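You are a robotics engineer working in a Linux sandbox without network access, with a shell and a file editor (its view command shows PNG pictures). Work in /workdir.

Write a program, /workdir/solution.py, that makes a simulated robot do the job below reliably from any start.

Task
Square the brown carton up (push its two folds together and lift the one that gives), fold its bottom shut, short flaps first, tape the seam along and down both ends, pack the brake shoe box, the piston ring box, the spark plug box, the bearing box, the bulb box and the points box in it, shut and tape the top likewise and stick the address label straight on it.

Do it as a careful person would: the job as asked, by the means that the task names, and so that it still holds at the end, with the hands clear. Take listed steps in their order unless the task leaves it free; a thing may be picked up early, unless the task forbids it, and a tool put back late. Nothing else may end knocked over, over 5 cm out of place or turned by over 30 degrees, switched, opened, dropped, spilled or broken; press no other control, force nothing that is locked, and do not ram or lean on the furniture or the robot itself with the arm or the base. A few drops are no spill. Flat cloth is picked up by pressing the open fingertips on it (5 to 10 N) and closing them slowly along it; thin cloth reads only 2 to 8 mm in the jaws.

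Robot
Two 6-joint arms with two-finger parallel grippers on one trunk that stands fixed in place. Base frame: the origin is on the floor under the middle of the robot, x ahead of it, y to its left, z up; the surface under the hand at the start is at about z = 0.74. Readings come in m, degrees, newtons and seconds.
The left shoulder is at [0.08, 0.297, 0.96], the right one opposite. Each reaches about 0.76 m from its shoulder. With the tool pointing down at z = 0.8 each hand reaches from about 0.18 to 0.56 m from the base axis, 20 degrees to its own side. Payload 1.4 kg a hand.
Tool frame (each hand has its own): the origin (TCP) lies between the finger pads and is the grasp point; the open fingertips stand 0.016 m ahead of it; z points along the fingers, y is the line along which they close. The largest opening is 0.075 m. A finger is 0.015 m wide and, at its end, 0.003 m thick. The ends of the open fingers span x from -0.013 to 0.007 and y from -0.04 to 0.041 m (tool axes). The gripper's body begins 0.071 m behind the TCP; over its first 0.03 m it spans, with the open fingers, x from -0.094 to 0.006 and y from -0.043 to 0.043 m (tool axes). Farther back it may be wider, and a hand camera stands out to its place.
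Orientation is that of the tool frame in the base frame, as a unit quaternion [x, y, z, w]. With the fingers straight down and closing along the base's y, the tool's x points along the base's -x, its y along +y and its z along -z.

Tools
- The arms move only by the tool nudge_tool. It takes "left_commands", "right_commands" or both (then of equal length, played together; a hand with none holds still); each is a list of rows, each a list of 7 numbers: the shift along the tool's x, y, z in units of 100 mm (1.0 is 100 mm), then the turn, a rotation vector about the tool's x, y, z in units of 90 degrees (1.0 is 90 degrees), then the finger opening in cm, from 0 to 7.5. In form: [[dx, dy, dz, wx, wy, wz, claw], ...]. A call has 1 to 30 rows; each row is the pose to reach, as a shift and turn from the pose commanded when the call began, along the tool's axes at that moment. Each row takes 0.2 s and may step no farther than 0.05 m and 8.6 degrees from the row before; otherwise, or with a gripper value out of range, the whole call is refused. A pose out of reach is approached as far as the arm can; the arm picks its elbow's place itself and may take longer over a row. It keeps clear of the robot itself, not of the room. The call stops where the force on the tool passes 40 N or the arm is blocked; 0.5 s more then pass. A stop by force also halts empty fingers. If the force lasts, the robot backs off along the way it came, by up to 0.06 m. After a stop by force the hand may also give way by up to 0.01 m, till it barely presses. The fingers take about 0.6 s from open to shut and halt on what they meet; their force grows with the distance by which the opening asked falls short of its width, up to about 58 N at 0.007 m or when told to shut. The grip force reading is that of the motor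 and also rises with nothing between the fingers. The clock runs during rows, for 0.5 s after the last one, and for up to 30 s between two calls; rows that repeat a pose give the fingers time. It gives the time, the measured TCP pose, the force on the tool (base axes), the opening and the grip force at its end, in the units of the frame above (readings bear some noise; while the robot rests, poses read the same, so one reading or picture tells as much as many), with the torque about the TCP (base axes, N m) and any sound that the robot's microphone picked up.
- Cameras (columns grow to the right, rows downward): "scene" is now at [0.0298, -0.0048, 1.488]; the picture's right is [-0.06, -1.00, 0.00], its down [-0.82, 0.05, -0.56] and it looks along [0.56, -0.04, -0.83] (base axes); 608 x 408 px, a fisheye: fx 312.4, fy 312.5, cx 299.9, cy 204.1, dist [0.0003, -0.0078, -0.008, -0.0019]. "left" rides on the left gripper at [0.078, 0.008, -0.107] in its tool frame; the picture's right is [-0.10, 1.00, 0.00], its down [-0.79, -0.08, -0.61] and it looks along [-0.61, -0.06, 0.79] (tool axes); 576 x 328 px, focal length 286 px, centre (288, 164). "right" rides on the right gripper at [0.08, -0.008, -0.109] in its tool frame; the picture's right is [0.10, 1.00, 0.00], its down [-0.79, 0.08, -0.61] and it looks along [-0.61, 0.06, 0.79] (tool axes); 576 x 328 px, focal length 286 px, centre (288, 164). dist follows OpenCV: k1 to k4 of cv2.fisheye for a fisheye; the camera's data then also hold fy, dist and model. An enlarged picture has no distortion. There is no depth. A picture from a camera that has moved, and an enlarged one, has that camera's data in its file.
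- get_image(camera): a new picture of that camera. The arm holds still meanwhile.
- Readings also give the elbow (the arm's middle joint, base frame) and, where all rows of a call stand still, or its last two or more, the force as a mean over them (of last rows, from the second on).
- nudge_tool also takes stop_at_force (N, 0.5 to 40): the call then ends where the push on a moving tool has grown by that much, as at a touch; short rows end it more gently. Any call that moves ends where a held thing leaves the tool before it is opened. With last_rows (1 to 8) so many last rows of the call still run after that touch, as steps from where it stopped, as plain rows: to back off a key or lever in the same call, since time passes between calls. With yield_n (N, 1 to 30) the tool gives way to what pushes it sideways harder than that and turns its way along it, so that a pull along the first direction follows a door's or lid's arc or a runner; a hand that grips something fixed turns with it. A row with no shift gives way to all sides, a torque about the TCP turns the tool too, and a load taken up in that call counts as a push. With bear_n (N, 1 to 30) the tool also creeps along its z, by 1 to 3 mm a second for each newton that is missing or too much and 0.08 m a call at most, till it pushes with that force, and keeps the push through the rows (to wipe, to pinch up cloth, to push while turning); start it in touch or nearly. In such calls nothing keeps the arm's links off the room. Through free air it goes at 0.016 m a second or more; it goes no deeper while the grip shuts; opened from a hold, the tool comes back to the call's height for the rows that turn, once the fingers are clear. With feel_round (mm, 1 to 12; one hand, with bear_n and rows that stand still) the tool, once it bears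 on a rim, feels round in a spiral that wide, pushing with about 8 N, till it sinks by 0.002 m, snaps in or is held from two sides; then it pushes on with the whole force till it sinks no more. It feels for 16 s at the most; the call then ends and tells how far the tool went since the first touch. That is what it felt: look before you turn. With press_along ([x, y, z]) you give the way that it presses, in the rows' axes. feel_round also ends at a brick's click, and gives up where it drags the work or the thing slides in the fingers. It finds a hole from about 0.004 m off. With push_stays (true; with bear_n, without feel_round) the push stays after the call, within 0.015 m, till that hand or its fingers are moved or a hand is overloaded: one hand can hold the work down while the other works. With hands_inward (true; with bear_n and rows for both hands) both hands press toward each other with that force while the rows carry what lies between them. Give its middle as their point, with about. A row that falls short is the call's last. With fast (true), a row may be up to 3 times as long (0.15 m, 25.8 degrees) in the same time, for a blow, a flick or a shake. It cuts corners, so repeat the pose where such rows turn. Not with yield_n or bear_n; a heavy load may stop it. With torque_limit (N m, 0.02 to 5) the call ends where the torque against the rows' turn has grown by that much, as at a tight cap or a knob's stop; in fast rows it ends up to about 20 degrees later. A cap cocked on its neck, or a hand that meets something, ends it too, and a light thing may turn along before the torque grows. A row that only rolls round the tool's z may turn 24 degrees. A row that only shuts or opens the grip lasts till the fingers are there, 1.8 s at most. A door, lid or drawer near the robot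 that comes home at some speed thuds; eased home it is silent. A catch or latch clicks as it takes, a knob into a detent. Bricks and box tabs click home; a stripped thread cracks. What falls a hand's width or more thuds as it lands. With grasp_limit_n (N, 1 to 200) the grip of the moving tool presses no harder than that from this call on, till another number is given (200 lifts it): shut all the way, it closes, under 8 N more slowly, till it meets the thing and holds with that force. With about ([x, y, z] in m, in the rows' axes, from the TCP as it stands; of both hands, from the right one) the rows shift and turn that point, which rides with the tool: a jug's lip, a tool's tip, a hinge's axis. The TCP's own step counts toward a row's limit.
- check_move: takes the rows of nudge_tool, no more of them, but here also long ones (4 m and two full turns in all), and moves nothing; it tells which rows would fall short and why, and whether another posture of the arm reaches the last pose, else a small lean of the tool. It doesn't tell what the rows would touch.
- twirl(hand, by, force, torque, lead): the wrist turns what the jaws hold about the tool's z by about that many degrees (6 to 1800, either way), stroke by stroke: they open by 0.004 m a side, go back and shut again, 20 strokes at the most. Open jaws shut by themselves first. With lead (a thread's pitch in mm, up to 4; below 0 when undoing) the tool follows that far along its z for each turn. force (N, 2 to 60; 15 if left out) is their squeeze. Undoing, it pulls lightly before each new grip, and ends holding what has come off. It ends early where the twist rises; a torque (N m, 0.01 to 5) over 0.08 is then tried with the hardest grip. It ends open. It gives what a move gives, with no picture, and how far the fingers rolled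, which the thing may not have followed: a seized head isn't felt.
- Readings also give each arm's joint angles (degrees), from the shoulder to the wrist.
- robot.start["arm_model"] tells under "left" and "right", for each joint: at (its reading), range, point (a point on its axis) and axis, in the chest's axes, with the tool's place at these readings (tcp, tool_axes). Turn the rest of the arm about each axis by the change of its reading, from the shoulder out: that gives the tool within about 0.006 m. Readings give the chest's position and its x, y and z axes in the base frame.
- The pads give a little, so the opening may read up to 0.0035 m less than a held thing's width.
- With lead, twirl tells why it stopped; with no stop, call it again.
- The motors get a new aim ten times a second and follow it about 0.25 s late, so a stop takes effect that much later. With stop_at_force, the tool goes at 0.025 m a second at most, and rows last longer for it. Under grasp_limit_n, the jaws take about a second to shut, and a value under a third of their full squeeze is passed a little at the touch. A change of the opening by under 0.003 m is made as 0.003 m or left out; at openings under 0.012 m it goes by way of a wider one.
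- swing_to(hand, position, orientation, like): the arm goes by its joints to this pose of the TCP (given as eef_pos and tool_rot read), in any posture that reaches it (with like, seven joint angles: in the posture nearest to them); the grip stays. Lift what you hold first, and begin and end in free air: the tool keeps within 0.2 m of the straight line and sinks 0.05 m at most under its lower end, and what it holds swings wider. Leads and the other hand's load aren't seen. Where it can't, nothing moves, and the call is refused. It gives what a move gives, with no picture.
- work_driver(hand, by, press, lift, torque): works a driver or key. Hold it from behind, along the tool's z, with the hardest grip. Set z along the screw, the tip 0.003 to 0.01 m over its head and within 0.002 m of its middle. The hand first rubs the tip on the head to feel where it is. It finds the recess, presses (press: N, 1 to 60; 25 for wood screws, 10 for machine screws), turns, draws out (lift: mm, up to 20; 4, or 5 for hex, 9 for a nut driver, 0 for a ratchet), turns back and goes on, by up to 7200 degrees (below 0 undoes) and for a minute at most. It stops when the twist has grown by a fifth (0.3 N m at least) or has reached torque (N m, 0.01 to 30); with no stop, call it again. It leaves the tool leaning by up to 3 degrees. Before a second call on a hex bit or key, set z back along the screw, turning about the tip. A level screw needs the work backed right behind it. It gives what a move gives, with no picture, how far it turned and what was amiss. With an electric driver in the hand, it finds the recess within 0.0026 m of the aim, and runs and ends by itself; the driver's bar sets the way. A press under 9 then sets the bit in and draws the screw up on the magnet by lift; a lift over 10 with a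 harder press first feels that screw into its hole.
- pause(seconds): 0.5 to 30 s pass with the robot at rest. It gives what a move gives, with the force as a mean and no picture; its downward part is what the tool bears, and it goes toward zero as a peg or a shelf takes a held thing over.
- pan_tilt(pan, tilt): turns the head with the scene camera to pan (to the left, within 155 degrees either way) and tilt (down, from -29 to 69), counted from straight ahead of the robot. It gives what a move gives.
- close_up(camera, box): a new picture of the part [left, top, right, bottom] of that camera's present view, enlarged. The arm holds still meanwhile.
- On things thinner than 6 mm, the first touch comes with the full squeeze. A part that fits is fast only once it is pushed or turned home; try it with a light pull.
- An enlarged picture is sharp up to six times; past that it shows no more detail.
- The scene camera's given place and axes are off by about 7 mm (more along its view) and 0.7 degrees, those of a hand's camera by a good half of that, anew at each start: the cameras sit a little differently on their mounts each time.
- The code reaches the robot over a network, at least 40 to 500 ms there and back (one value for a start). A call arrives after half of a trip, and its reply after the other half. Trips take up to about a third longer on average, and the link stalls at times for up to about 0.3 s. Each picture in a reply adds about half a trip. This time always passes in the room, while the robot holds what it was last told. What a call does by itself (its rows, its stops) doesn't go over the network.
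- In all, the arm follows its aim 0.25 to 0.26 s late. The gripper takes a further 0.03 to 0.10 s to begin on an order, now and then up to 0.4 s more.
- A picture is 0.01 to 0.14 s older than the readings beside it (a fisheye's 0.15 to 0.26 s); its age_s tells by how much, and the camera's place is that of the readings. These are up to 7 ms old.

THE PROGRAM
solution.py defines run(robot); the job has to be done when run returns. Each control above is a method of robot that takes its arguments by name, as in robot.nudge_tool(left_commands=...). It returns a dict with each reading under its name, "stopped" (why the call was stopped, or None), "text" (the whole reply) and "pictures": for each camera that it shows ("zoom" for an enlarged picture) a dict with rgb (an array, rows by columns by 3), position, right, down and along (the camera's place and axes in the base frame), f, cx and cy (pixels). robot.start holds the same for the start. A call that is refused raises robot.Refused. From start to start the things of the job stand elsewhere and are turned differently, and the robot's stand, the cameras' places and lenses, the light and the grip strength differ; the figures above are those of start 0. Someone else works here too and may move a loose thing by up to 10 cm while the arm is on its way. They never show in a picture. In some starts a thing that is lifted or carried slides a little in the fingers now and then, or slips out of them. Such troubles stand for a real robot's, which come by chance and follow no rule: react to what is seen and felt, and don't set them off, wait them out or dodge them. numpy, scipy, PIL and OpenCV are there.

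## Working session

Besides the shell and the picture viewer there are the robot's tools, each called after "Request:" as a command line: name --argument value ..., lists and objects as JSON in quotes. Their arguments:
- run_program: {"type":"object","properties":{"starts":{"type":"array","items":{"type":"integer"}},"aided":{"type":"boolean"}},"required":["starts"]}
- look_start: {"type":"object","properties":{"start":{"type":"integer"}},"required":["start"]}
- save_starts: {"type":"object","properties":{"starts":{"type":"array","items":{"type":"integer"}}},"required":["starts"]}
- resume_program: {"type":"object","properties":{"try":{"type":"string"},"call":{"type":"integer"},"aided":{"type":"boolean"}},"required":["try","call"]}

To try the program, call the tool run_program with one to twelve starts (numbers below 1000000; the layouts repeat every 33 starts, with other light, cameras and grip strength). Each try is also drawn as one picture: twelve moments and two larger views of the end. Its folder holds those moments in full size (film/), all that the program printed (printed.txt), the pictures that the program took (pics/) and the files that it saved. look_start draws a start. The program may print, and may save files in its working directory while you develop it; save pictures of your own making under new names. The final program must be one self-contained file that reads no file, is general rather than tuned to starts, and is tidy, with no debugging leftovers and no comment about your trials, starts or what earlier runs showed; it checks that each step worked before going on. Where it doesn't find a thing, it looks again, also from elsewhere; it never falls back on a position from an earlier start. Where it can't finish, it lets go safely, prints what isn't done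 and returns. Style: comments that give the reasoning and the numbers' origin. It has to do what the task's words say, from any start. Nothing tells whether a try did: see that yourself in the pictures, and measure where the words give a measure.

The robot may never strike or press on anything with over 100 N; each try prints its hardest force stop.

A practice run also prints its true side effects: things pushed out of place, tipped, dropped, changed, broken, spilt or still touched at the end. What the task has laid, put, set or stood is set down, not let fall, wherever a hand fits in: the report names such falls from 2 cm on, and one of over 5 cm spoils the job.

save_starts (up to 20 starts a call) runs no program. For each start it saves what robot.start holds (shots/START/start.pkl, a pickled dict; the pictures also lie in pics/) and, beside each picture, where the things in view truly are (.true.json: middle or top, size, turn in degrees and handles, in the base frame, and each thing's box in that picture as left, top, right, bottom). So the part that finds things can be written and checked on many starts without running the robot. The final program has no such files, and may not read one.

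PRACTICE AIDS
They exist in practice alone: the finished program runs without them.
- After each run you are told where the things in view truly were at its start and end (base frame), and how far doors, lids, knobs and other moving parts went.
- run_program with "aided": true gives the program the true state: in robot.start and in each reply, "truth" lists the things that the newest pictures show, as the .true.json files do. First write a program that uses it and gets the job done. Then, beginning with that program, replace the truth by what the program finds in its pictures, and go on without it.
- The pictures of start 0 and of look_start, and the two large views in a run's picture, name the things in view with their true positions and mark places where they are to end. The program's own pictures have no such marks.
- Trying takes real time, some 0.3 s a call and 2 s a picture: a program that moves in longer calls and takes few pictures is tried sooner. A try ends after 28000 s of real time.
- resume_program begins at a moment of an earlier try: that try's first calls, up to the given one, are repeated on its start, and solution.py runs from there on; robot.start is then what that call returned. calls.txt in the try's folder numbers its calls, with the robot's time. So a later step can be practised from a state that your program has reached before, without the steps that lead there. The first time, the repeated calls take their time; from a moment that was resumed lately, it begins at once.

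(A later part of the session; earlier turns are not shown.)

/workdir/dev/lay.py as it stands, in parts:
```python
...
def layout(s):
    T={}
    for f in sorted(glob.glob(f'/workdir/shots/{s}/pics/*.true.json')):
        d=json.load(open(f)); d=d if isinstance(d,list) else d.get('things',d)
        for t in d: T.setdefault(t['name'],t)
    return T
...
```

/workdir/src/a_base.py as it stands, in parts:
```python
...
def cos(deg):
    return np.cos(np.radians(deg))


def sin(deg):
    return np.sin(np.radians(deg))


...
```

```bash
cd /workdir/dev; cat h1.py h2.py h3.py; cat mk.sh lay.py mont.py t18.py
```

```text
HS=(('left',1),('right',-1))
def lerp(a,b,t): return np.array(a,float)+(np.array(b,float)-a)*t
def turn_short(B,C,y0,C1,y1,top):
    def pose(s,t,half,F=0,up=0):
        R0=rot(Z,y0+(y1-y0)*t); R=rot(Z,(y0+(y1-y0)*t)*.5)@rot(Y,-25)@rot(X,-s*50)@DOWN@rot(Z,s*-20); h='left' if s>0 else 'right'
        return pushed(h,tip(lerp(C,C1,t)+R0[:,1]*s*half+Z*(top-.035+up),R),R,-R0[:,1]*s*F)+(0,)
    B.go(**{h:[pose(s,0,.16,up=.04),pose(s,0,.13)] for h,s in HS})
    B.go(**{h:[pose(s,0,.113),pose(s,0,.113,3),pose(s,.5,.113,3),pose(s,1,.113,3),pose(s,1,.113,3),pose(s,1,.135)] for h,s in HS},v=.008,w=3)
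    B.go(**{h:pose(s,1,.17,up=.08) for h,s in HS})
def turn_long(B,C,y0,C1,y1,top):
    def pose(s,t,half,up=0):
        y=y0+(y1-y0)*t; R0=rot(Z,y); k=(y-20)/48
        R=ypr(*(lerp((-89,61,-100),(-90,45,-97),k) if s>0 else lerp((0,45,45),(45,42,56),k)))
        return tip(lerp(C,C1,t)+R0@V(half,.08,0)*s+Z*(top-.03+up),R),R,0
    def pre(s):
        p,R,g=pose(s,0,.105,.06); return p+rot(Z,y0)[:,1]*s*.08,R,g
    for h,s in HS: B.joint(h,*pre(s))
    B.go(**{h:pose(s,0,.105) for h,s in HS})
    B.go(**{h:[pose(s,t,.078) for t in np.linspace(0,1,5)] for h,s in HS},v=.008,w=3,hold=2)
    B.go(**{h:[pose(s,1,.11),pose(s,1,.125,.07)] for h,s in HS})
def long_flaps(B,C,R0,top):
    def pose(s,a,out=0,F=0):
        k=np.clip(a/88,0,1); R=ypr(*(lerp((-76,52,-117),(-75,49,-92),k) if s>0 else lerp((83,44,124),(86,47,86),k)))
        n=Z*cs(a)[1]+R0[:,0]*s*cs(a)[0]; return pushed('left' if s>0 else 'right',tip(flap_pt(C,R0,top,X*s,.076,a,.05)+out,R),R,-n*F)+(0,)
    for h,s in HS: B.joint(h,*pose(s,0,R0[:,0]*s*.05))
    B.go(**{h:[pose(s,a,F=np.interp(a,[-10,20,90],[0,3,5])) for a in np.linspace(-10,90,9)] for h,s in HS},v=.012,hold=18); B.pic('scene'); tr(B,'held'); B.st()
    B.go(**{h:[pose(s,a) for a in (80,50,20)]+[pose(s,20,R0[:,0]*s*.05+Z*.04)] for h,s in HS},v=.02); B.pic('scene'); tr(B,'free')
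def state(B):
    B.pic('scene'); T=B.truth['brown carton']; y=T['yaw']+90; R0=rot(Z,y); tr(B)
    return V(*T['centre'][:2],0)+R0[:,0]*.0765,y,R0
def sf_pose(C,R0,top,s,a,F=0,r=.054):
    h='left' if s>0 else 'right'; g=np.interp(a,[0,60,100,150],[55,38,18,2]); b=np.interp(a,[0,100],[25,14] if s<0 else [-10,8])
    R=R0@rot(Y,-b)@rot(X,-s*g)@DOWN
    d=R0[:,1]*s; n=Z*cs(a)[1]+d*cs(a)[0]
    return pushed(h,tip(flap_pt(C,R0,top-.004,Y*s,.111,a,r)-R0[:,0]*.022,R),R,-n*F)+(0,)
def short_flaps(B,C,R0,top,a0=-25):
    def arc(A,F=0,**k): B.go(**{h:[sf_pose(C,R0,top,s,a,F) for a in A] for h,s in HS},**k)
    for h,s in HS: B.joint(h,*sf_pose(C,R0,top,s,a0))
    arc(np.linspace(a0+10,154,10),3.5,v=.02); B.read(B.r.pause(seconds=4)); B.pic('scene'); tr(B,'deep'); B.st()
    arc(np.linspace(150,45,6),v=.02); tr(B,'back')
    B.go(**{h:(B.a[h].cp+R0[:,1]*s*.06+Z*.04,) for h,s in HS})
def lf_R(s,a):
    k=np.clip(a/88,0,1); return ypr(*(lerp((-76,52,-117),(-75,49,-92),k) if s>0 else lerp((83,44,124),(86,47,86),k)))
HN={1:'left',-1:'right'}
def press(s,P,R,F=V(0,0,0),g=0): return pushed(HN[s],tip(P,R),R,F)+(g,)
def fold_long(B,C,R0,top,s,first):
    d=R0[:,0]*s; back=C-d*.08+Z*(top-.012); Rb=lf_R(-s,0)
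    def pt(a,r): return flap_pt(C,R0,top,X*s,.076,a,r)
    A={HN[s]:press(s,pt(0,.058)+d*.03,lf_R(s,0)),HN[-s]:press(-s,back-d*.03,Rb)}
    if first:
        for h in A: B.joint(h,*A[h])
    B.go(**A)
    P=[];Q=[]
    for a,r,F in ((0,.058,0),(8,.058,7),(20,.06,8),(35,.062,7),(50,.058,6),(70,.054,6),(90,.05,6)):
        n=Z*cs(a)[1]+d*cs(a)[0]; dn=Z*F*.3*cs(a)[0]
        P.append(press(s,pt(a,r),lf_R(s,a),-n*F-dn)); Q.append(press(-s,back,Rb,d*F*cs(a)[0]))
    B.go(**{HN[s]:P,HN[-s]:Q},v=.008,hold=15); B.pic('scene'); tr(B,'held')
    B.go(**{HN[s]:[press(s,pt(a,.055),lf_R(s,a)) for a in (70,45,20)]+[press(s,pt(0,.058)+d*.03,lf_R(s,0))],HN[-s]:[press(-s,back-d*.03,Rb)]*4},v=.02); tr(B,'free')
def hold1(C,R0,top,up=0,F=0,a=.07):
    R=R0@ypr(-90,42,0); return pushed('left',tip(C+R0[:,1]*a+Z*(top+.003+up),R),R,-Z*F)+(7.5,)
def jaw_fold(B,C,R0,top):
    trim={h:0. for h,s in HS}
    def nominal(s,gam,out,hh):
        d=R0[:,0]*s
        R,w=jaw_R(d,gam,*((34,-5,-1) if s>0 else (15,1,1)))
        return tip(C+d*(.076+.003+out)+Z*(top+hh)+w*.039,R),R
    def pose(s,gam,out,hh,F=0):
        p,R=nominal(s,gam,out,hh); p1,R1=pushed(HN[s],p,R,-R0[:,0]*s*F)
        p1[2]=p[2]+.3*(p1[2]-p[2])+trim[HN[s]]
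        return p1,R1,7.5
    def both(L,**k):
        B.go(**{h:[pose(s,*x) for x in L] for h,s in HS},**k)
        for h,s in HS:
            e=B.a[h].p-nominal(s,*L[-1][:3])[0]
            trim[h]-=.7*e[2]
    for h,s in HS: B.joint(h,*pose(s,38,.075,0))
    both([(38,.052,-.004)])
    both([(38,.04,-.004,4)],v=.008)
    both([(38,.02,-.004,7)],v=.008)
    both([(38,0,-.004,10)],v=.008,hold=2)
    both([(52,0,-.015,7)],v=.008,w=3)
    both([(62,0,-.015,6)],v=.008,w=3,hold=12); B.pic('scene'); tr(B,'turned')
    both([(52,0,-.015,0),(40,.01,0),(38,.075,.02)],v=.015,w=4)
def flatten_long(B,C,R0,top):
    def pose(s,a,out=0,F=0):
        n=Z*cs(a)[1]+R0[:,0]*s*cs(a)[0]; R=lf_R(s,a)
        return pushed(HN[s],tip(flap_pt(C,R0,top,X*s,.076,a,.05)+out,R),R,-n*F)+(0,)
    for h,s in HS: B.joint(h,*pose(s,15,R0[:,0]*s*.03))
    B.go(**{h:[pose(s,a,F=np.interp(a,[20,50,90],[0,4,7])) for a in np.linspace(20,90,7)] for h,s in HS},v=.012,hold=18); B.pic('scene'); tr(B,'held'); B.st()
    B.go(**{h:[pose(s,a) for a in (80,60,40)]+[pose(s,40,R0[:,0]*s*.07+Z*.03)] for h,s in HS},v=.02)
def take_gun(B):
    B.joint('left',V(.25,.45,.98),DOWN,7.5)
    B.joint('right',V(.2,-.42,1.0),DOWN,6)
    z=zoom_at(B,'scene',V(.47,-.33,.77),.45)
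    hd,yaw,hub=find_gun(z,V(.47,-.33)); print(hd,yaw,hub)
    G=rot(Z,yaw); R=G@gripR(0,0); p=hd+G[:,0]*.04
    B.go(right=[(p+Z*.2,R),(p+Z*.07,R,6)],hold=2)
    B.go(right=(p,R,6),v=.015,hold=2)
    B.go(right=(None,None,0),hold=4); B.st('grip','r')
    B.go(right=(p+Z*.1,R),v=.015)
    G=rot(Z,-80); p=V(.35,-.27,.769)
    B.go(right=[(p+Z*.1,G@gripR(0,0)),(p+Z*.04,None)])
    B.go(right=(p+Z*.003,None),v=.008,hold=2)
    B.go(right=(None,None,6),hold=3); B.go(right=(p+Z*.14,None))
    B.joint('right',V(.25,-.4,.98),DOWN); B.pic('scene')
    T=B.truth['red tape gun']; print(T); G=rot(Z,T['yaw']); p=V(*T['centre'])+G@GRIP; R=G@gripR(15,1); p[2]=.757
    B.joint('right',p-R[:,2]*.12,R); B.go(right=(p,R),v=.015,hold=2)
    B.go(right=(None,None,0),hold=4); gt(B,'grip')
    B.go(right=(p+Z*.2,None),v=.02,hold=2); B.pic('scene'); gt(B,'lift')
def park_gun(B):
    G=rot(Z,-80); R=G@gripR(15,1); p=V(.35,-.29,.759)
    B.joint('right',p+Z*.2,R,0); B.go(right=(p+Z*.06,R),hold=2); gt(B,'above')
    B.go(right=(p+Z*.003,R),v=.008,hold=3); gt(B,'down')
    B.go(right=(None,None,6),hold=3); B.go(right=(p-R[:,2]*.13,R))
def turn_cw(B,C,y0,C1,y1,top):
    def pose(s,t,half,up=0):
        y=y0+(y1-y0)*t; R0=rot(Z,y)
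        T=((-65,57,-69),(-77,57,-122),(-61,39,-130)) if s>0 else ((93,53,151),(91,59,123),(94,71,14))
        T=((-77,55,-100),(-77,55,-115),(-61,39,-130)) if s>0 else ((90,58,90),(91,60,80),(94,68,50))
        R=ypr(*[np.interp(y,(15,40,66),[t[i] for t in T]) for i in range(3)])
        return tip(lerp(C,C1,t)+R0@V(.05,half,0)*s+Z*(top-.037+up),R),R,0
    for h,s in HS: B.joint(h,*pose(s,0,.135,.055))
    B.go(**{h:pose(s,0,.13) for h,s in HS})
    B.go(**{h:[pose(s,t,.113) for t in np.linspace(0,1,7)] for h,s in HS},v=.008,w=3,hold=2)
    B.go(**{h:[pose(s,1,.14),pose(s,1,.16,.02)] for h,s in HS})
def pinch_R(s,b): return rot(Y,-b)@rot(X,-s*45)@DOWN@rot(Z,-s*40)
def quarter(B,C,R0,off,z0,zmax,z1,dx=0,F=6,n=14,dy=0):
    ax,ay=R0[:,0],R0[:,1]
    def pose(s,x,z,b,w,F=0):
        R=pinch_R(s,b*.75+5); return press(s,C+ax*x+Z*z+ay*(s*w+dy*np.clip((40-b)/58,0,1)),R,-ay*s*F+Z*.4*(F>0))
    def both(L,**k): B.go(**{h:[pose(s,*x) for x in L] for h,s in HS},**k)
    def show(t):
        if QUIET and t not in ('free','low'): return
        B.pic('scene'); T=B.truth['brown carton']; o=''
        for h,s in HS:
            w=V(*B.truth['brown carton %s wall'%h]['centre']); a=B.a[h]; d=(a.p+a.R[:,2]*.016-w); c,sn=cs(T['tilt']-TL); x,z=d@ax,d[2]
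            o+=' %s %d,%d,%d F%.1f'%(h[0],(x*c-z*sn)*1e3,(x*sn+z*c)*1e3,d@ay*s*1e3,a.f@ay*s)
        print(t,T['centre'],T['yaw'],T['tilt'],o)
    TL=B.truth['brown carton']['tilt']
    for h,s in HS: B.joint(h,*pose(s,off,z0+.03,40,.16))
    both([(off,z0,40,.135)],hold=1)
    both([(off,z0,40,.113),(off,z0,40,.112,F)],v=.008,hold=2); show('pinch')
    for t in np.arange(1,n+1)/n:
        both([(off+dx*t,z0+(zmax-z0)*np.sin(min(1,t*1.5)*np.pi/2),40-58*t,.112,F)],v=.006,w=3); show('%.2f'%t)
    both([(off+dx,z1+.02,-18,.112,F)],v=.01); show('low')
    both([(off+dx,z1-.003,-18,.112,F)],v=.006,hold=2); show('down')
    both([(off+dx,z1,-18,.125),(off+dx,z1+.02,-18,.16)],v=.01); show('free')
def run(robot):
    B=Bot(robot); B.Rt.cg=0; top=.917
    B.joint('left',V(.25,.45,.98),DOWN,0)
    park_gun(B); B.joint('right',V(.3,-.3,.98),DOWN,0)
    C,y,R0=state(B); t=B.truth['address label']; az=t['yaw']+90; A=hdir(az); L=V(*t['centre'])
    turn_cw(B,C,y,V(.44,.04,0),-3,top); C,y,R0=state(B)
    if y>6: turn_short(B,C,y,V(.42,.04,0),-5,top); C,y,R0=state(B)
    R=labR(az,30); E=L-A*.040
    via(B,'right',V(.33,-.35,1.0),labR(30,45),3)
    via(B,'right',tip(E-A*.05+Z*.08,R),R,3); B.go(right=(tip(E-A*.045+Z*.002,R),R),hold=1); e=B.Rt.cp-B.Rt.p; B.go(right=(B.Rt.cp+e,R),hold=1)
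    B.go(right=(tip(E+e,R),R,2.2),v=.008,hold=1)
    B.go(right=(None,None,0),hold=4,grasp_limit_n=20)
    B.go(right=(tip(E+e-A*.1+Z*.12,R),R),v=.008,hold=1); B.pic('right'); lab(B,'off')
    R=labR(y+90,30); P=lambda u,h,w=-.028:C+R0@V(w,u,0)+Z*(top+h)
    via(B,'right',tip(P(-.12,.11),R),R,0); B.go(right=(tip(P(-.025,.095),R),R),hold=2); e=B.Rt.cp-B.Rt.p
    def z(tag):
        zoom_at(B,'scene',P(0,0),.28); t=B.truth['address label']; print(tag,np.round((V(*t['centre'])-P(0,0,0))@R0*1e3),t['yaw']-y,t['tilt'],t['foot_top_z'],np.round((B.Rt.p+B.Rt.R[:,2]*.016-P(0,0,0))@R0*1e3))
    for u,h in ((-.025,.07),(-.035,.05),(-.045,.025),(-.05,.008)):
        B.go(right=(tip(P(u,h),R)+e,R),v=.008,hold=1); z(h)
    RL=R0@rot(X,-40)@DOWN@rot(Z,-40)
    via(B,'left',tip(P(.12,.06),RL),RL,0); B.go(left=[press(1,P(.035,.02),RL),press(1,P(.035,0),RL),press(1,P(.035,0),RL,-Z*5)],v=.012,hold=2); z('press')
    B.go(right=(None,None,1),hold=3); z('open')
    B.go(right=(B.Rt.cp-R0[:,1]*.035+Z*.004,),v=.005,hold=1); z('back')
    B.go(right=(B.Rt.cp-R0[:,1]*.07+Z*.04,),v=.01,hold=1); z('away')
    B.go(left=[press(1,P(u,0),RL,-Z*4) for u in (.02,0,-.02,-.045)],v=.008,hold=1); z('wiped')
    B.go(left=[press(1,P(-.045,.03),RL),press(1,P(.12,.06),RL)]); z('done')
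BOX={'brake shoe box':(.11,.052,.036),'piston ring box':(.056,.056,.018),'spark plug box':(.09,.026,.026),'bearing box':(.054,.054,.022),'bulb box':(.07,.04,.038),'points box':(.055,.038,.024)}
def boxof(B,n):
    t=B.truth[n]; return V(*t['centre']),rot(Z,t['yaw']),V(*BOX[n])/2
def walls(B):
    B.pic('scene'); l,r=(V(*B.truth['brown carton %s wall'%h]['centre']) for h in ('left','right'))
    C=(l+r)/2*[1,1,0]; y=B.truth['brown carton']['yaw']+90; y=(y+90)%180-90; return C,y,rot(Z,y)
def grasps(h,box,obs):
    c,Rb,hs=box; out=[]
    for k in range(4):
        Rk=Rb@rot(Z,90*k); half=hs[[k%2,1-k%2,2]]
        if half[1]>.03: continue
        for b in range(-10,61,10):
          for sh in (0,.5):
            R=Rk@rot(Y,-b)@DOWN; p=c-Rk[:,0]*half[0]*sh*min(1,.04/half[0]); p[2]=max(.74+.022,c[2]+half[2]-.004)-.012*(1-cs(b)[0])
            o=round(min(.075,2*half[1]+.025),3); S,m=body(h,p,R,o); m=min(m,body(h,p+Z*.05,R,o)[1])
            g=min([boxdist(S,x).min() for x in obs]+[(S[6:,2]-S[6:,3]-.74).min()+.005])
            out.append((min(m/8,g/.008,1.5)-b*.004-sh*.2,p,R,o,m,g,b))
    return max(out,key=lambda o:o[0])
def via(B,h,p,R,g,z=.97):
    a=B.a[h]; q0=ikf(h,a.cp,a.cR)[0]; q1=ikf(h,p,R)[0]; W=[]
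    for t in np.linspace(0,1,11)[1:]:
        pp,RR=fk(h,q0+(q1-q0)*t); W.append((pp,RR,g))
    B.go(**{h:W},v=.04,w=8)
def transfer(B,n,spot,obs):
    h='left'; box=boxof(B,n); sc,p,R,o,m,g,b=grasps(h,box,obs+[boxof(B,k) for k in BOX if k!=n and k in B.truth]); print(n,'grasp',round(sc,2),round(m),round(g,3),b)
    via(B,h,p+Z*.06-R[:,2]*.05,R,o*100); B.go(left=(p+Z*.03-R[:,2]*.02,R),hold=1); e=(B.L.cp-B.L.p)*[1,1,0]; B.go(left=(p+e,R),v=.01,hold=1)
    B.go(left=(None,None,0),hold=5,grasp_limit_n=15); pg,Rg=B.L.p.copy(),B.L.R.copy(); B.st('grip','l')
    B.go(left=(p+Z*.07-R[:,2]*.04,R),v=.015)
    def at(y): T=rot(Z,y); return V(spot[0],spot[1],box[0][2])+T@(p-box[0]),T@R
    y=max(range(-180,180,10),key=lambda y:min(30,body(h,*at(y))[1])-abs(y)*.02); p1,R1=at(y)
    via(B,h,p1+Z*.08,R1,0); B.go(left=(p1+Z*.02,R1),hold=1); B.go(left=(p1-Z*.002,R1),v=.008,hold=1); B.go(left=(None,None,o*100),hold=2); B.go(left=(p1+Z*.06-R1[:,2]*.05,R1))
    via(B,h,V(.25,.45,.98),DOWN,7); B.pic('scene'); print(B.truth[n]['centre'],B.truth[n]['yaw'])
def eased(h,P,R):
    ax=np.cross(-Z,unit((P-V(.06,.3 if h=='left' else -.3,0))*[1,1,0]))
    for a in range(0,60,2):
        T=rot(ax,a)@R
        if body(h,tip(P,T),T)[1]>6: break
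    return tip(P,T),T
def pack(B,n,C,R0,u,lean,zb,bp=10,beta=4,w=-.043,depth=.012,inset=.016):
    h='left'; c,Rb,hs=boxof(B,n); top=c[2]+hs[2]
    def cand(k):
        Rk=Rb@rot(Z,90*k); R=Rk@rot(Y,bp)@DOWN; return tip(V(c[0],c[1],top-depth)-Rk[:,0]*(hs[0]-inset),R),R
    p,R=max((cand(k) for k in ((0,1,2,3) if hs[0]==hs[1] else (0,2))),key=lambda x:min(25,body(h,*x)[1])+10*x[1][0,0]*-1); o=min(7.5,hs[1]*200+2.4)
    via(B,h,p+Z*.08,R,o); B.go(left=(p+Z*.03,R),hold=1); e=B.L.cp-B.L.p; B.go(left=(p+e,R),v=.008,hold=2)
    B.go(left=(None,None,0),hold=5,grasp_limit_n=20); B.st('grip','l')
    B.go(left=(p+Z*.08,R),v=.015,hold=1); B.pic('scene'); t=B.truth[n]; print('lifted',np.round((V(*t['centre'])-B.L.p)@B.L.R*1e3),t['tilt'],B.L.open)
    R=R0@rot(X,lean)@rot(Y,beta)@DOWN; e=V(0,0,0)
    def at(z):
        k=np.interp(z,[.80,.96],[0,1]); p,T=eased(h,C+R0@V(w,u*(1-.3*k),0)+Z*z,R); return p+e,T
    via(B,h,*eased(h,V(.3,.26,.96),DOWN),0); via(B,h,*at(.96),0); B.go(left=at(.96),hold=1); e+=(B.L.cp-B.L.p)*[1,1,0]
    for zs in ((.93,.9,.87),(.85,.83,zb+.015),(zb,)):
        B.go(left=[at(z) for z in zs],v=.012,w=4,hold=1); e+=(B.L.cp-e-B.L.p)*.7
    B.st('in','l'); zoom_at(B,'scene',C+Z*.85,.32); t0=B.truth[n]
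    B.go(left=(None,None,hs[1]*200+.7),hold=3); B.go(left=[at(z) for z in (.83,.87,.9,.93,.96)],v=.015); via(B,h,V(.25,.4,.98),DOWN,7); zoom_at(B,'scene',C+Z*.85,.32); t=B.truth[n]
    print(n,np.round((V(*t0['centre'])-C)@R0*1e3),t0['tilt'],'->',np.round((V(*t['centre'])-C)@R0*1e3),t['tilt'],t['yaw'])
def labR(az,tau,psi=0): return rot(Z,az)@rot(Y,tau)@rot(Z,psi)@frame(X,y=Z)
def lab(B,tag):
    t=B.truth['address label']; print(tag,B.t,{k:v for k,v in t.items() if k not in('name','box')},B.Rt.p,B.Rt.open)
#!/bin/bash
cd /workdir/dev; cat last_.py "$@" > ../solution.py
import json,glob,numpy as np
def layout(s):
    T={}
    for f in sorted(glob.glob(f'/workdir/shots/{s}/pics/*.true.json')):
        d=json.load(open(f)); d=d if isinstance(d,list) else d.get('things',d)
        for t in d: T.setdefault(t['name'],t)
    return T
if __name__=='__main__':
    import pprint
    T=layout(0); 
    for n in T: print(n,{k:v for k,v in T[n].items() if k!='name'})
import sys
from PIL import Image,ImageDraw
def mont(files,out,cols=3,w=608):
    ims=[Image.open(f).convert('RGB') for f in files]
    ims=[i.resize((w,int(i.height*w/i.width)),Image.LANCZOS) if i.width!=w else i for i in ims]
    rows=[ims[i:i+cols] for i in range(0,len(ims),cols)]
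    H=sum(max(i.height for i in r) for r in rows)
    M=Image.new('RGB',(w*min(cols,len(ims)),H));y=0;k=0;d=ImageDraw.Draw(M)
    for r in rows:
        for j,i in enumerate(r):
            M.paste(i,(j*w,y)); d.text((j*w+3,y+3),files[k].split('/')[-1][:-4],fill=(255,255,0));k+=1
        y+=max(i.height for i in r)
    M.save(out)
if __name__=='__main__':
    mont(sys.argv[3:],'/workdir/v/m.png',int(sys.argv[1]),int(sys.argv[2]))
exec(''.join(open('/workdir/src/'+f).read() for f in ('a_base.py','b_arm.py','c_view.py')))
import pickle,sys,time
np.set_printoptions(precision=1,suppress=True,linewidth=200)
COL={'brake shoe box':'blue','piston ring box':'red','spark plug box':'yellow','bearing box':'green','bulb box':'grey','points box':'orange'}
def load(run):
    LOG=pickle.load(open(f'/workdir/runs/{run}/log.pkl','rb'))
    for e in LOG: e['pic']['rgb']=cv2.imdecode(e['pic']['rgb'],1)
    return LOG
def finger(g): return np.array([(x,s*y,z) for z,x0,x1,y in ((0,g[0],g[1],g[2]),(-.04,g[3],g[4],g[5])) for x in (x0,x1) for s in (-1,1)])
G=vec(-.004,.004,.002,-.036,.007,.009)
def findtip(v,tip,axes,g=G):
    grey=v.mask('grey'); p=np.zeros(2); F=finger(g)@axes.T
    for r in (.035,.022,.022):
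        near=v.cover(np.r_[tip+v.axes[:,:2]@p,0][None],r)
        p,s=v.fit((grey*2.-1)*near,lambda p:[tip+F+v.axes[:,:2]@p],p,[.004,.004],finest=.05)
    return v.project(tip+v.axes[:,:2]@p),s/(grey&near).sum()
if __name__=='__main__':
  D=[];tiles=[]
  for run in sys.argv[1:]:
    LOG=load(run); T={t['name']:t for e in LOG[:10] for t in e['truth']}; m0=np.zeros(6)
    e=[e for e in LOG if e['tag']=='flat'][0]; v=View(e['pic'],m0,0); t=T['brown carton']; R0=rot(Z,t['yaw']+90); c=vec(*t['centre'])-R0[:,1]*.075; c[2]=.745
    cast=np.median(v.chroma[v.draw([Block(c,R0,vec(.1,.15,0)).corners()])>0],0)-CARD_COLOUR
    for i,e in enumerate([e for e in LOG if e['tag']=='tip']):
        if i%10==8: continue
        tip,axes,q,o=e['arms'][e['arm']]; v=View(e['pic'],m0,cast,1); u,s=findtip(v,tip,axes); P=v.locate(u,tip[2]); D.append((v,P,axes))
        if len(tiles)<14:
            im=e['pic']['rgb'][...,::-1].copy(); cv2.drawContours(im,cv2.findContours(v.draw([P+finger(G)@axes.T]),0,1)[0],-1,(0,255,0)); x,y=u.astype(int); im=im[y-95:y+95,x-95:x+95].copy(); cv2.putText(im,'%.2f'%s,(3,14),0,.5,(0,0,255)); tiles.append(im)
  cv2.imwrite('/workdir/v/m.png',np.vstack([np.hstack(tiles[:7]),np.hstack(tiles[7:14])]))
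  pickle.dump(D,open('/tmp/D.pkl','wb'))
```

```bash
cd /workdir; for r in 033 036; do echo ==== $r; ls runs/${r}_start6; awk '/^def run\(/,0' runs/${r}_start6/solution.py; done
```

```text
==== 033
calls.txt
film
film.png
log.pkl
pics
printed.txt
solution.py
def run(robot):
    B=Bot(robot); top=.917; C,y,R0=state(B); H=y+90; A=hdir(H); B.scam=B.pic('scene'); b=.024
    def to(a,h,lam,Fa=0,Fz=0,v=.006,**k):
        B.go(right=gun_cmd(C+A*a+Z*(top+h)+R0[:,0]*b,H,lam,A*Fa-Z*Fz),v=v,w=3,**k); P,G=roller_of(B.Rt)
        m=V((P-C)@A,P[2]-top)
        print(np.round((a,h,lam,Fa,Fz),3),'->',np.round((*m,(P-C)@R0[:,0]),3),'lam %.0f'%np.degrees(np.arcsin(G[2,1])),'F',np.round((B.Rt.f@A,B.Rt.f[2]),1))
        return m
    def z(a=-.1): zoom_at(B,'scene',C+A*a+Z*(top),.3); tr(B)
    to(-.145,-.05,0,v=.02); to(-.128,-.05,0); aw=to(-.128,-.05,0,5,hold=3)[0]
    h=-.015; m=to(aw,h,0,4)
    while m[0]<aw+.006 and h<.03:
        h+=.004; m=to(aw,h,0,3)
    to(max(m[0],aw+.015),m[1],0,1,2); m=to(max(m[0],aw+.025),.014,0,0,4); z()
    m=to(0,.014,5,0,4); ht=m[1]; z(-.05)
    B.go(left=[hold1(C,R0,top,0,0)[:2]+(3.5,),hold1(C,R0,top,.04,0,.11)[:2]+(3.5,)],v=.01); z(0)
    R=ypr(-85,49,-118); P=C+A*.07+R0[:,0]*.06+Z*top
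    B.go(left=(B.L.cp+R0[:,0]*.08,None,0)); B.joint('left',*press(1,P+Z*.04+R0[:,0]*.02,R)); B.go(left=[press(1,P,R),press(1,P,R,-Z*9)],v=.008); z(0)
==== 036
calls.txt
film
film.png
log.pkl
pics
printed.txt
solution.py
def run(robot):
    B=Bot(robot); top=.917; C,y,R0=state(B); H=y+90; A=hdir(H); B.scam=B.pic('scene'); b=.024; trim=V(0,0,0); out=[]
    B.notes=lambda r:[]
    def to(a,h,lam,Fa=0,Fz=0,v=.006,**k):
        t=V(a,h,b)+trim
        r=B.go(right=gun_cmd(C+A*t[0]+Z*(top+t[1])+R0[:,0]*t[2],H,lam,A*Fa-Z*Fz),v=v,w=3,**k); P,G=roller_of(B.Rt)
        m=V((P-C)@A,P[2]-top,(P-C)@R0[:,0]); trim[:]+=.5*(V(a,h,b)-m)*V(Fa==0,Fz==0,1)
        out.append('%d,%d,%d'%tuple(np.round(m*1e3))+''.join(' '+w.upper()*r['text'].count(w) for w in ('rip\n','snap') if w in r['text'] and 0)+''.join(' '+l[7:].upper() for l in r['text'].split('\n') if l.startswith('heard')))
        return m
    def z(a=.1): zoom_at(B,'scene',C+A*a+Z*(top),.3)
    for a in np.arange(0,.096,.006): m=to(a,.014,5+a*450,0,5.5)
    ht=m[1]; print(' | '.join(out)); out.clear()
    to(.094,ht+.002,48); to(.122,ht+.002,48); to(.122,ht-.026,48); to(.118,ht-.026,48)
    for F in (1.5,3,4.5,5.5): m=to(.112,ht-.026,48,-F)
    print(' | '.join(out)); out.clear()
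    for h in np.arange(.03,.085,.004): to(.112,ht-h,48,-5.5)
    print(' | '.join(out)); out.clear()
    to(.116,-.06,48,0,0)
    for d in (.02,.04,.06,.08,.1,.12): to(.112+d,-.06+d*.3,48-d*300)
    print(' | '.join(out)); out.clear()
    B.go(left=[press(1,C+A*.07+R0[:,0]*.06+Z*(top+.01),ypr(-85,49,-118)),press(1,C+A*.07+R0[:,0]*.12+Z*(top+.05),ypr(-85,49,-118))]); to(.19,.08,10,v=.02); to(0,.08,0,v=.02); z()
```

```bash
cd /workdir; for r in 029 030 031 032 034 035 046; do echo ==== $r; awk '/^def run\(/{buf=""} {buf=buf"\n"$0} END{print buf}' runs/${r}_start6/solution.py | cut -c1-330 | head -24; done; tail -20 runs/036_start6/printed.txt | cut -c1-500
```

```text
==== 029

def run(robot):
    B=Bot(robot); top=.917; C,y,R0=state(B)
    flatten_long(B,C,R0,top); C,y,R0=state(B)
    take_gun(B); H=y+90; A=hdir(H)
    B.joint('right',*gun_cmd(C-A*.19+Z*(top-.03),H,0)); gt(B,'ready')
    B.joint('left',*hold1(C,R0,top,.09)); B.go(left=hold1(C,R0,top,.05)); B.pic('scene')
    B.go(left=hold1(C,R0,top,0,10),v=.008,hold=3); B.st('','l'); state(B)
==== 030

def run(robot):
    B=Bot(robot); top=.917; C,y,R0=state(B); H=y+90; A=hdir(H)
    B.go(left=hold1(C,R0,top,0,13)[:2]+(3.5,),v=.005,hold=6); B.st('','l'); C,y,R0=state(B); B.scam=B.pic('scene')
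    def to(a,h,lam,F=V(0,0,0),v=.006,**k):
        B.go(right=gun_cmd(C+A*a+Z*(top+h),H,lam,F),v=v,w=3,**k); P,G=roller_of(B.Rt)
        print((a,h,lam),'roller',np.round(((P-C)@A,(P-C)@R0[:,0],P[2]-top),3),'lam %.0f'%np.degrees(np.arcsin(G[2,1])),'F',np.round((B.Rt.f@A,B.Rt.f[2]),1),'FL',np.round((B.L.f@A,B.L.f[2]),1))
    def z(a=-.1): zoom_at(B,'scene',C+A*a+Z*(top),.2); tr(B)
    to(-.145,-.045,0,v=.02); to(-.125,-.045,0); to(-.123,-.045,0,A*4,hold=3); z()
    to(-.123,-.02,0,A*4); to(-.123,0,0,A*4); z()
    to(-.118,.009,0,(A-Z)*3); to(-.11,.012,0,-Z*5+A*2); z()
    to(-.08,.012,0,-Z*5+A*2); z(); to(-.04,.012,3,-Z*5+A*2); z(-.08); 
==== 031

def run(robot):
    B=Bot(robot); top=.917; C,y,R0=state(B); H=y+90; A=hdir(H)
    B.go(left=hold1(C,R0,top,0,13)[:2]+(3.5,),v=.005,hold=6); B.st('','l'); C,y,R0=state(B); B.scam=B.pic('scene')
    def to(a,h,lam,F=V(0,0,0),v=.006,**k):
        B.go(right=gun_cmd(C+A*a+Z*(top+h),H,lam,F),v=v,w=3,**k); P,G=roller_of(B.Rt)
        print((a,h,lam),'roller',np.round(((P-C)@A,(P-C)@R0[:,0],P[2]-top),3),'lam %.0f'%np.degrees(np.arcsin(G[2,1])),'F',np.round((B.Rt.f@A,B.Rt.f[2]),1),'FL',np.round((B.L.f@A,B.L.f[2]),1))
    def z(a=-.1): zoom_at(B,'scene',C+A*a+Z*(top),.2); tr(B)
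    to(-.145,-.045,0,v=.02); to(-.125,-.045,0); to(-.123,-.045,0,A*4,hold=3); z()
    to(-.123,-.02,0,A*4); to(-.123,0,0,A*4); z()
    to(-.118,.009,0,(A-Z)*3); to(-.11,.012,0,-Z*5+A*2); z()
    to(-.08,.012,0,-Z*5+A*2); z(); to(-.04,.012,3,-Z*5+A*2); z(-.08); 
==== 032

def run(robot):
    B=Bot(robot); top=.917; C,y,R0=state(B); H=y+90; A=hdir(H); B.scam=B.pic('scene'); b=.02
    def to(a,h,lam,F=V(0,0,0),v=.006,**k):
        B.go(right=gun_cmd(C+A*a+Z*(top+h)+R0[:,0]*b,H,lam,F),v=v,w=3,**k); P,G=roller_of(B.Rt)
        print((a,h,lam),'roller',np.round(((P-C)@A,(P-C)@R0[:,0],P[2]-top),3),'lam %.0f'%np.degrees(np.arcsin(G[2,1])),'F',np.round((B.Rt.f@A,B.Rt.f[2]),1),'FL',np.round((B.L.f@A,B.L.f[2]),1))
    def z(a=-.1): zoom_at(B,'scene',C+A*a+Z*(top),.2); tr(B)
    to(-.145,-.045,0,v=.02); to(-.128,-.045,0); to(-.128,-.045,0,A*4,hold=3)
    to(-.128,-.02,0,A*4); to(-.128,0.01,0,A*3); z(); B.pic('left')
    to(-.122,.025,0,A*2); to(-.105,.025,0,A*2); z()
    to(-.10,.015,0,-Z*5+A*1); z(); to(-.07,.015,0,-Z*5+A*2); z(); to(-.03,.015,3,-Z*5+A*2); z(-.08); B.pic('left')
==== 034

def run(robot):
    B=Bot(robot); top=.917; C,y,R0=state(B); H=y+90; A=hdir(H); B.scam=B.pic('scene'); b=.024
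    def to(a,h,lam,Fa=0,Fz=0,v=.006,**k):
        B.go(right=gun_cmd(C+A*a+Z*(top+h)+R0[:,0]*b,H,lam,A*Fa-Z*Fz),v=v,w=3,**k); P,G=roller_of(B.Rt)
        m=V((P-C)@A,P[2]-top)
        print(np.round((a,h,lam,Fa,Fz),3),'->',np.round((*m,(P-C)@R0[:,0]),3),'lam %.0f'%np.degrees(np.arcsin(G[2,1])),'F',np.round((B.Rt.f@A,B.Rt.f[2]),1))
        return m
    def z(a=.1): zoom_at(B,'scene',C+A*a+Z*(top),.3); tr(B)
    m=to(.05,.014,20,0,4); m=to(.09,.014,45,0,3); ht=m[1]; z(); a=.09
    while m[1]>ht-.006 and a<.15:
        a+=.004; m=to(a,ht,45,0,2.5)
    z()
    to(m[0],min(m[1],ht-.015),48,-2,1); m=to(m[0],-.02,48,-4,0); z()
    m=to(m[0],-.055,48,-4,0); z()
    to(m[0],-.055,48,0,0); to(m[0]+.02,-.06,40); z(); to(m[0]+.06,-.06,40); z()
    B.go(left=[press(1,C+A*.07+R0[:,0]*.06+Z*(top+.01),ypr(-85,49,-118)),press(1,C+A*.07+R0[:,0]*.12+Z*(top+.05),ypr(-85,49,-118))]); to(.19,.08,20,v=.02); to(0,.08,0,v=.02); to(-.2,.06,0,v=.02); z(0)
==== 035

def run(robot):
    B=Bot(robot); top=.917; C,y,R0=state(B); H=y+90; A=hdir(H); B.scam=B.pic('scene'); b=.024
    def to(a,h,lam,Fa=0,Fz=0,v=.006,**k):
        B.go(right=gun_cmd(C+A*a+Z*(top+h)+R0[:,0]*b,H,lam,A*Fa-Z*Fz),v=v,w=3,**k); P,G=roller_of(B.Rt)
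        m=V((P-C)@A,P[2]-top)
        print(np.round((a,h,lam,Fa,Fz),3),'->',np.round((*m,(P-C)@R0[:,0]),3),'lam %.0f'%np.degrees(np.arcsin(G[2,1])))
        return m
    def z(a=.1): zoom_at(B,'scene',C+A*a+Z*(top),.3)
    m=to(.05,.014,20,0,4); m=to(.085,.014,48,0,3); ht=m[1]; a=.085
    while m[1]>ht-.012 and a<.15:
        a+=.004; m=to(a,min(ht,m[1]),48,0,2.5)
    m=to(m[0],m[1]-.008,48,-3,0); z()
    m=to(m[0],-.03,48,-4,0)
    m=to(m[0],-.055,48,-4,0); z()
    to(m[0],-.055,48,0,0)
    for d in (.02,.04,.06,.08,.1,.12): to(m[0]+d,-.055+d*.3,48-d*300)
    B.go(left=[press(1,C+A*.07+R0[:,0]*.06+Z*(top+.01),ypr(-85,49,-118)),press(1,C+A*.07+R0[:,0]*.12+Z*(top+.05),ypr(-85,49,-118))]); to(.19,.08,10,v=.02); to(0,.08,0,v=.02); z()
==== 046

def run(robot):
    B=Bot(robot); B.Rt.cg=0; top=.917
    B.joint('left',V(.25,.45,.98),DOWN,0)
    park_gun(B); B.joint('right',V(.3,-.3,.98),DOWN,0)
    C,y,R0=state(B); t=B.truth['address label']; az=t['yaw']+90; A=hdir(az); L=V(*t['centre'])
    turn_cw(B,C,y,V(.44,.04,0),-3,top); C,y,R0=state(B)
    if y>6: turn_short(B,C,y,V(.42,.04,0),-5,top); C,y,R0=state(B)
    R=labR(az,30); E=L-A*.040
    via(B,'right',V(.33,-.35,1.0),labR(30,45),3)
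    via(B,'right',tip(E-A*.05+Z*.08,R),R,3); B.go(right=(tip(E-A*.045+Z*.002,R),R),hold=1); e=B.Rt.cp-B.Rt.p; B.go(right=(B.Rt.cp+e,R),hold=1)
    B.go(right=(tip(E+e,R),R,2.2),v=.008,hold=1)
    B.go(right=(None,None,0),hold=4,grasp_limit_n=20)
    B.go(right=(tip(E+e-A*.1+Z*.12,R),R),v=.008,hold=1); B.pic('right'); lab(B,'off')
    R=labR(y+90,30); P=lambda u,h,w=-.028:C+R0@V(w,u,0)+Z*(top+h)
    via(B,'right',tip(P(-.12,.11),R),R,0); B.go(right=(tip(P(-.025,.095),R),R),hold=2); e=B.Rt.cp-B.Rt.p
    def z(tag):
        zoom_at(B,'scene',P(0,0),.28); t=B.truth['address label']; print(tag,np.round((V(*t['centre'])-P(0,0,0))@R0*1e3),t['yaw']-y,t['tilt'],t['foot_top_z'],np.round((B.Rt.p+B.Rt.R[:,2]*.016-P(0,0,0))@R0*1e3))
    for u,h in ((-.025,.07),(-.035,.05),(-.045,.025),(-.05,.008)):
        B.go(right=(tip(P(u,h),R)+e,R),v=.008,hold=1); z(h)
    RL=R0@rot(X,-40)@DOWN@rot(Z,-40)
    via(B,'left',tip(P(.12,.06),RL),RL,0); B.go(left=[press(1,P(.035,.02),RL),press(1,P(.035,0),RL),press(1,P(.035,0),RL,-Z*5)],v=.012,hold=2); z('press')
    B.go(right=(None,None,1),hold=3); z('open')
    B.go(right=(B.Rt.cp-R0[:,1]*.035+Z*.004,),v=.005,hold=1); z('back')
 312.5 C[0.378, -0.034, 0.866] y-24.0 t90 lbf=92.4 bbf=90.3 bw=92.6 lw=87.4 fbf=90.3 rbf=90.4 ltf=1.2
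-2,13,20 | 5,13,20 | 13,14,22 RIP | 19,13,23 | 24,13,23 | 30,13,24 | 36,13,25 RIP | 42,14,24 | 48,14,23 RIP | 54,14,23 | 60,14,23 | 68,14,22 RIP | 74,15,22 | 78,15,22 | 84,15,24 | 89,16,24 RIP
95,23,28 | 121,20,25 | 123,-1,29 | 120,-8,26 | 112,-11,24 | 110,-12,24 | 105,-11,22 | 104,-11,21
104,-11,22 RIP | 103,-13,23 | 103,-19,24 RIP | 103,-25,24 | 103,-29,24 | 103,-34,25 RIP | 103,-39,24 | 103,-43,24 | 103,-48,24 | 103,-50,24 | 102,-54,24 | 102,-59,24 | 103,-62,24 | 102,-66,24
114,-68,26 | 132,-65,24 | 154,-55,27 | 172,-45,24 | 192,-37,24 SNAP | 213,-31,24 | 232,-25,25
```

```bash
cd /workdir/dev; python3 lay.py | cut -c1-420; cat ../src/x_exp2.py | head -5
```

```text
brown carton {'centre': [0.344, 0.078, 0.742], 'size': [0.22, 0.101, 0.004], 'yaw': -83.0, 'tilt': 0, 'foot_top_z': [0.74, 0.743], 'box': [87, 9, 248, 99]}
brake shoe box {'centre': [0.569, 0.407, 0.758], 'size': [0.11, 0.052, 0.036], 'yaw': 79.0, 'tilt': 0, 'foot_top_z': [0.74, 0.776], 'box': [357, 185, 368, 215]}
brown carton inside {'top': [0.299, 0.073, 0.818], 'size': [0.208, 0.138], 'yaw': -83.0}
piston ring box {'centre': [0.601, 0.225, 0.749], 'size': [0.056, 0.056, 0.018], 'yaw': -52.0, 'tilt': 0, 'foot_top_z': [0.74, 0.758], 'box': [263, 193, 309, 229]}
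spark plug box {'centre': [0.479, 0.257, 0.753], 'size': [0.09, 0.026, 0.026], 'yaw': 71.0, 'tilt': 0, 'foot_top_z': [0.74, 0.766], 'box': [269, 141, 334, 177]}
bearing box {'centre': [0.683, 0.36, 0.751], 'size': [0.054, 0.054, 0.022], 'yaw': 177.0, 'tilt': 0, 'foot_top_z': [0.74, 0.762], 'box': [343, 223, 372, 243]}
bulb box {'centre': [0.35, 0.361, 0.759], 'size': [0.07, 0.04, 0.038], 'yaw': -169.0, 'tilt': 0, 'foot_top_z': [0.74, 0.778], 'box': [365, 29, 413, 109]}
points box {'centre': [0.346, 0.254, 0.752], 'size': [0.055, 0.038, 0.024], 'yaw': 110.0, 'tilt': 0, 'foot_top_z': [0.74, 0.764], 'box': [264, 42, 322, 98]}
address label {'centre': [0.535, -0.438, 0.815], 'size': [0.076, 0.114, 0.0], 'yaw': -96.0, 'tilt': 0, 'foot_top_z': [0.814, 0.816]}
brown carton back bottom flap {'centre': [0.273, -0.081, 0.751], 'handles': [[0.247, -0.12, 0.751]], 'moves': 'turns', 'axis': [0.12, -0.99, 0.0], 'pivot': [0.311, -0.077, 0.751], 'now': 0.0, 'shut_open': [90.0, 0.0], 'box': [0, 0, 84, 61]}
brown carton back wall {'centre': [0.361, -0.071, 0.751], 'moves': 'turns', 'axis': [-0.99, -0.12, 0.0], 'pivot': [0.374, -0.18, 0.749], 'now': 178.0, 'shut_open': [90.0, 0.0], 'box': [0, 41, 137, 145]}
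brown carton front bottom flap {'centre': [0.255, 0.068, 0.742], 'handles': [[0.222, 0.1, 0.742]], 'moves': 'turns', 'axis': [-0.12, 0.99, 0.0], 'pivot': [0.293, 0.072, 0.742], 'now': 0.0, 'shut_open': [90.0, 0.0], 'box': [58, 0, 217, 41]}
brown carton left bottom flap {'centre': [0.255, 0.103, 0.748], 'handles': [[0.228, 0.076, 0.749]], 'moves': 'turns', 'axis': [0.12, -0.99, 0.03], 'pivot': [0.293, 0.107, 0.748], 'now': 0.0, 'shut_open': [90.0, 0.0], 'box': [62, 0, 217, 45]}
brown carton left wall {'centre': [0.339, 0.113, 0.748], 'moves': 'turns', 'axis': [-0.99, -0.12, 0.0], 'pivot': [0.348, 0.038, 0.749], 'now': 2.0, 'shut_open': [90.0, 0.0], 'box': [89, 15, 247, 119]}
brown carton back top flap {'centre': [0.449, -0.06, 0.751], 'handles': [[0.479, -0.057, 0.751]], 'moves': 'turns', 'axis': [-0.12, 0.99, 0.0], 'pivot': [0.411, -0.065, 0.751], 'now': 0.0, 'shut_open': [90.0, 0.0], 'box': [0, 122, 162, 183]}
brown carton left top flap {'centre': [0.424, 0.123, 0.748], 'handles': [[0.453, 0.126, 0.748]], 'moves': 'turns', 'axis': [-0.12, 0.99, -0.03], 'pivot': [0.386, 0.118, 0.748], 'now': 0.0, 'shut_open': [90.0, 0.0], 'box': [137, 97, 259, 162]}
import pickle
np.set_printoptions(precision=4,suppress=True,linewidth=200)
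def run(robot):
    rig=Rig(robot); L,R=rig.arms; LOG=[]; truth={}
    rig.read(robot.pan_tilt(pan=0,tilt=55))
```

View /workdir/runs/036_start6/film.png

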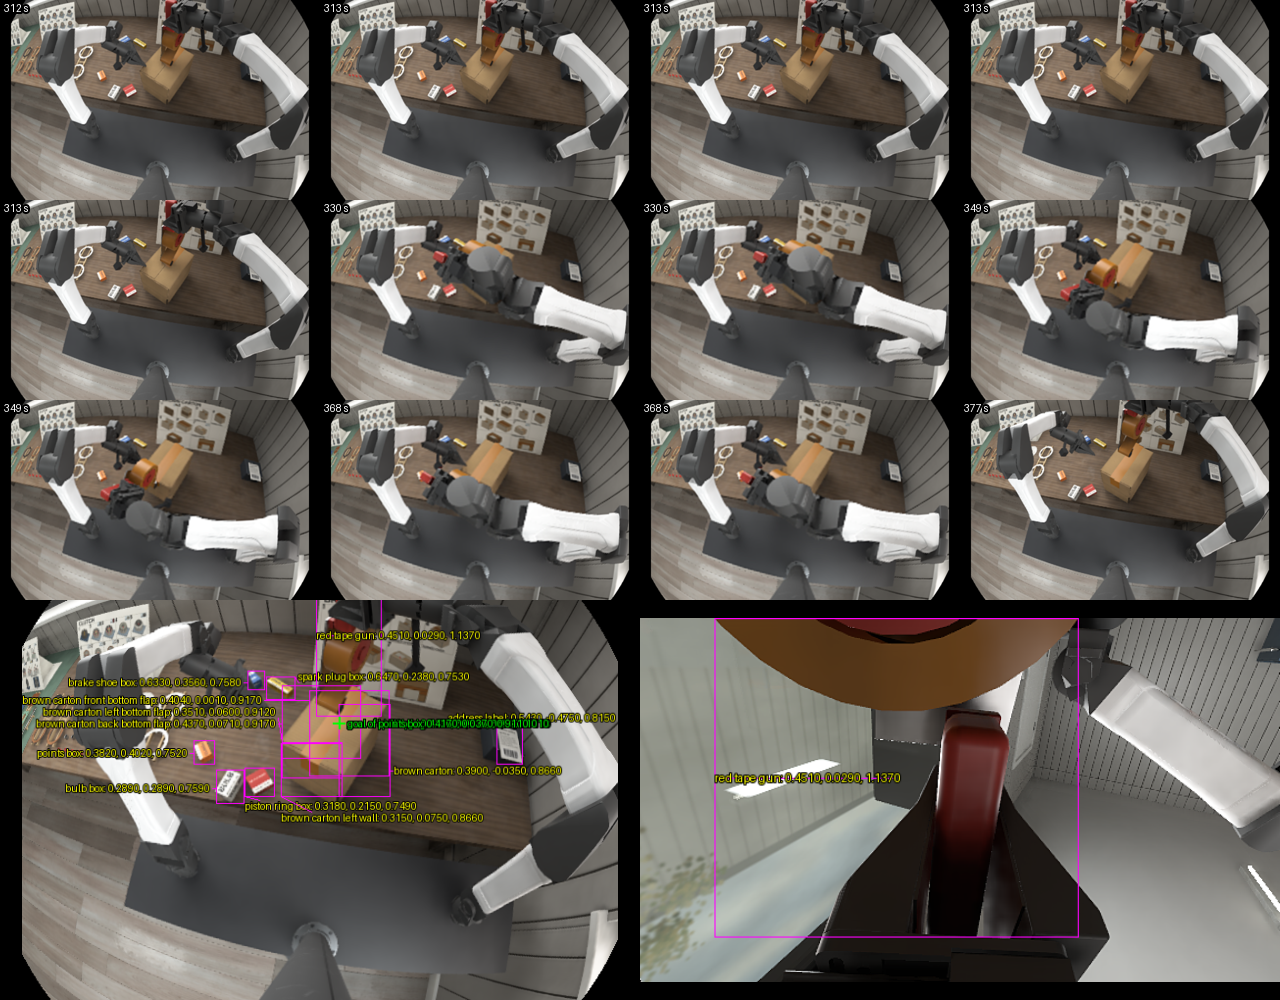

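```bash
cd /workdir/dev; cat > t21.py <<'E'
from lay import *
for s in range(33):
    T=layout(s); o='%2d '%s
    t=T.get('brown carton')
    if t:
        y=t['yaw']+90; c=np.array(t['centre'][:2])-.075*np.array([-np.sin(np.radians(y)),np.cos(np.radians(y))]); o+='F %3d %4d y%3d|'%(c[0]*1e3,c[1]*1e3,y)
    for n in ('red tape gun','address label','brake shoe box','piston ring box','spark plug box','bearing box','bulb box','points box'):
        t=T.get(n); o+=(' %d,%d'%(t['centre'][0]*100,t['centre'][1]*100)+(' %d|'%t['yaw'] if 'box' not in n else '')) if t else ' -'
    print(o)
print({k:v for k,v in layout(0)['red tape gun'].items()}); print([n for n in layout(0)])
E
python3 t21.py; python3 mont.py 3 608 ../shots/{0,4,9,13,20,27}/pics/000_scene.png
```

```text
 0 F 353    3 y  7| - 53,-43 -96| 56,40 60,22 47,25 68,36 35,36 34,25
 1 F 461 -105 y -2| - 58,-53 -99| 68,28 56,12 35,27 57,38 52,27 45,13
 2 F 473  -94 y  3| - 76,-42 -77| 73,26 74,5 49,28 59,18 47,18 68,40
 3 F 381 -136 y  6| - - 54,35 58,-7 57,9 32,12 38,27 63,17
 4  56,-19 5| 64,-32 -90| 72,49 71,0 57,33 68,34 42,50 41,42
 5  - 59,-49 -92| 62,39 69,11 45,37 36,40 34,27 63,24
 6 F 428  -69 y  0| - 54,-47 -90| 63,35 31,18 64,23 59,-2 28,28 38,40
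 7 F 488  -75 y -2| - 65,-49 -95| 67,36 43,28 41,16 54,40 45,39 67,20
 8 F 447    4 y  2| - - 52,50 51,29 62,34 47,37 37,27 26,28
 9 F 458   72 y 21| - 60,-38 -83| 59,45 58,28 50,54 48,36 35,50 41,34
10 F 452   12 y -9| - 69,-37 -90| 38,32 55,27 69,27 67,41 44,52 51,41
11 F 478  -19 y  0| - 59,-42 -90| 62,40 65,24 36,43 52,31 48,42 33,26
12  - 58,-44 -97| 70,34 32,29 43,34 54,27 44,26 66,2
13 F 395  -89 y 15| - - 44,39 56,23 69,29 31,16 45,25 54,12
14 F 399    3 y 13| - 45,-39 -85| 52,40 52,30 40,44 60,11 33,27 70,32
15 F 445   80 y 15| 43,-17 0| 56,-33 -107| 55,45 52,35 44,53 31,49 24,30 42,38
16 F 478  -19 y  0| - 59,-42 -90| 70,26 66,13 54,35 64,36 49,20 49,45
17 F 528   30 y  0| - 64,-37 -90| 64,41 57,27 74,39 47,32 39,30 39,45
18 F 378  -69 y  0| - 49,-47 -90| 60,22 49,16 32,18 39,37 38,28 25,25
19 F 419  -18 y 16| - 51,-44 -94| 32,48 34,24 46,33 64,31 25,39 56,23
20 F 334  -78 y  2| - 62,-45 -52| 54,34 50,22 39,26 55,10 37,37 25,19
21 F 478   80 y  0| - 59,-32 -90| 60,51 65,23 48,45 69,42 36,43 65,15
22 F 338   12 y 15| - 62,-34 -73| 64,40 53,20 36,54 28,26 41,35 26,44
23 F 394  -89 y 24| - 53,-53 -88| 52,28 58,1 33,35 62,-10 64,29 59,10
24  - 50,-40 -82| 49,42 37,32 50,25 35,51 62,44 26,39
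25  - 59,-37 -90| 56,40 71,29 57,25 34,37 39,49 42,37
26 F 351 -132 y 20| - 47,-53 -98| 57,22 55,7 41,28 41,12 29,27 31,13
27 F 436  -27 y  6| - 69,-43 -97| 58,50 65,37 45,23 59,22 43,35 54,34
28 F 427 -132 y 32| - 56,-54 -77| 41,15 54,12 49,34 64,-14 37,31 30,17
29 F 405  -99 y -1| - 60,-49 -74| 46,31 30,19 56,11 40,21 27,33 61,21
30 F 376 -108 y-12| - 53,-48 -90| 35,32 64,4 53,39 52,28 49,15 34,21
31 F 498    5 y 22| - 66,-40 -82| 45,46 67,43 57,34 46,35 61,22 37,25
32  - 57,-54 -84| 60,32 65,-4 40,15 53,17 36,28 77,18Traceback (most recent call last):
  File "/workdir/dev/t21.py", line 10, in <module>
    print({k:v for k,v in layout(0)['red tape gun'].items()}); print([n for n in layout(0)])
                          ~~~~~~~~~^^^^^^^^^^^^^^^^
KeyError: 'red tape gun'
```

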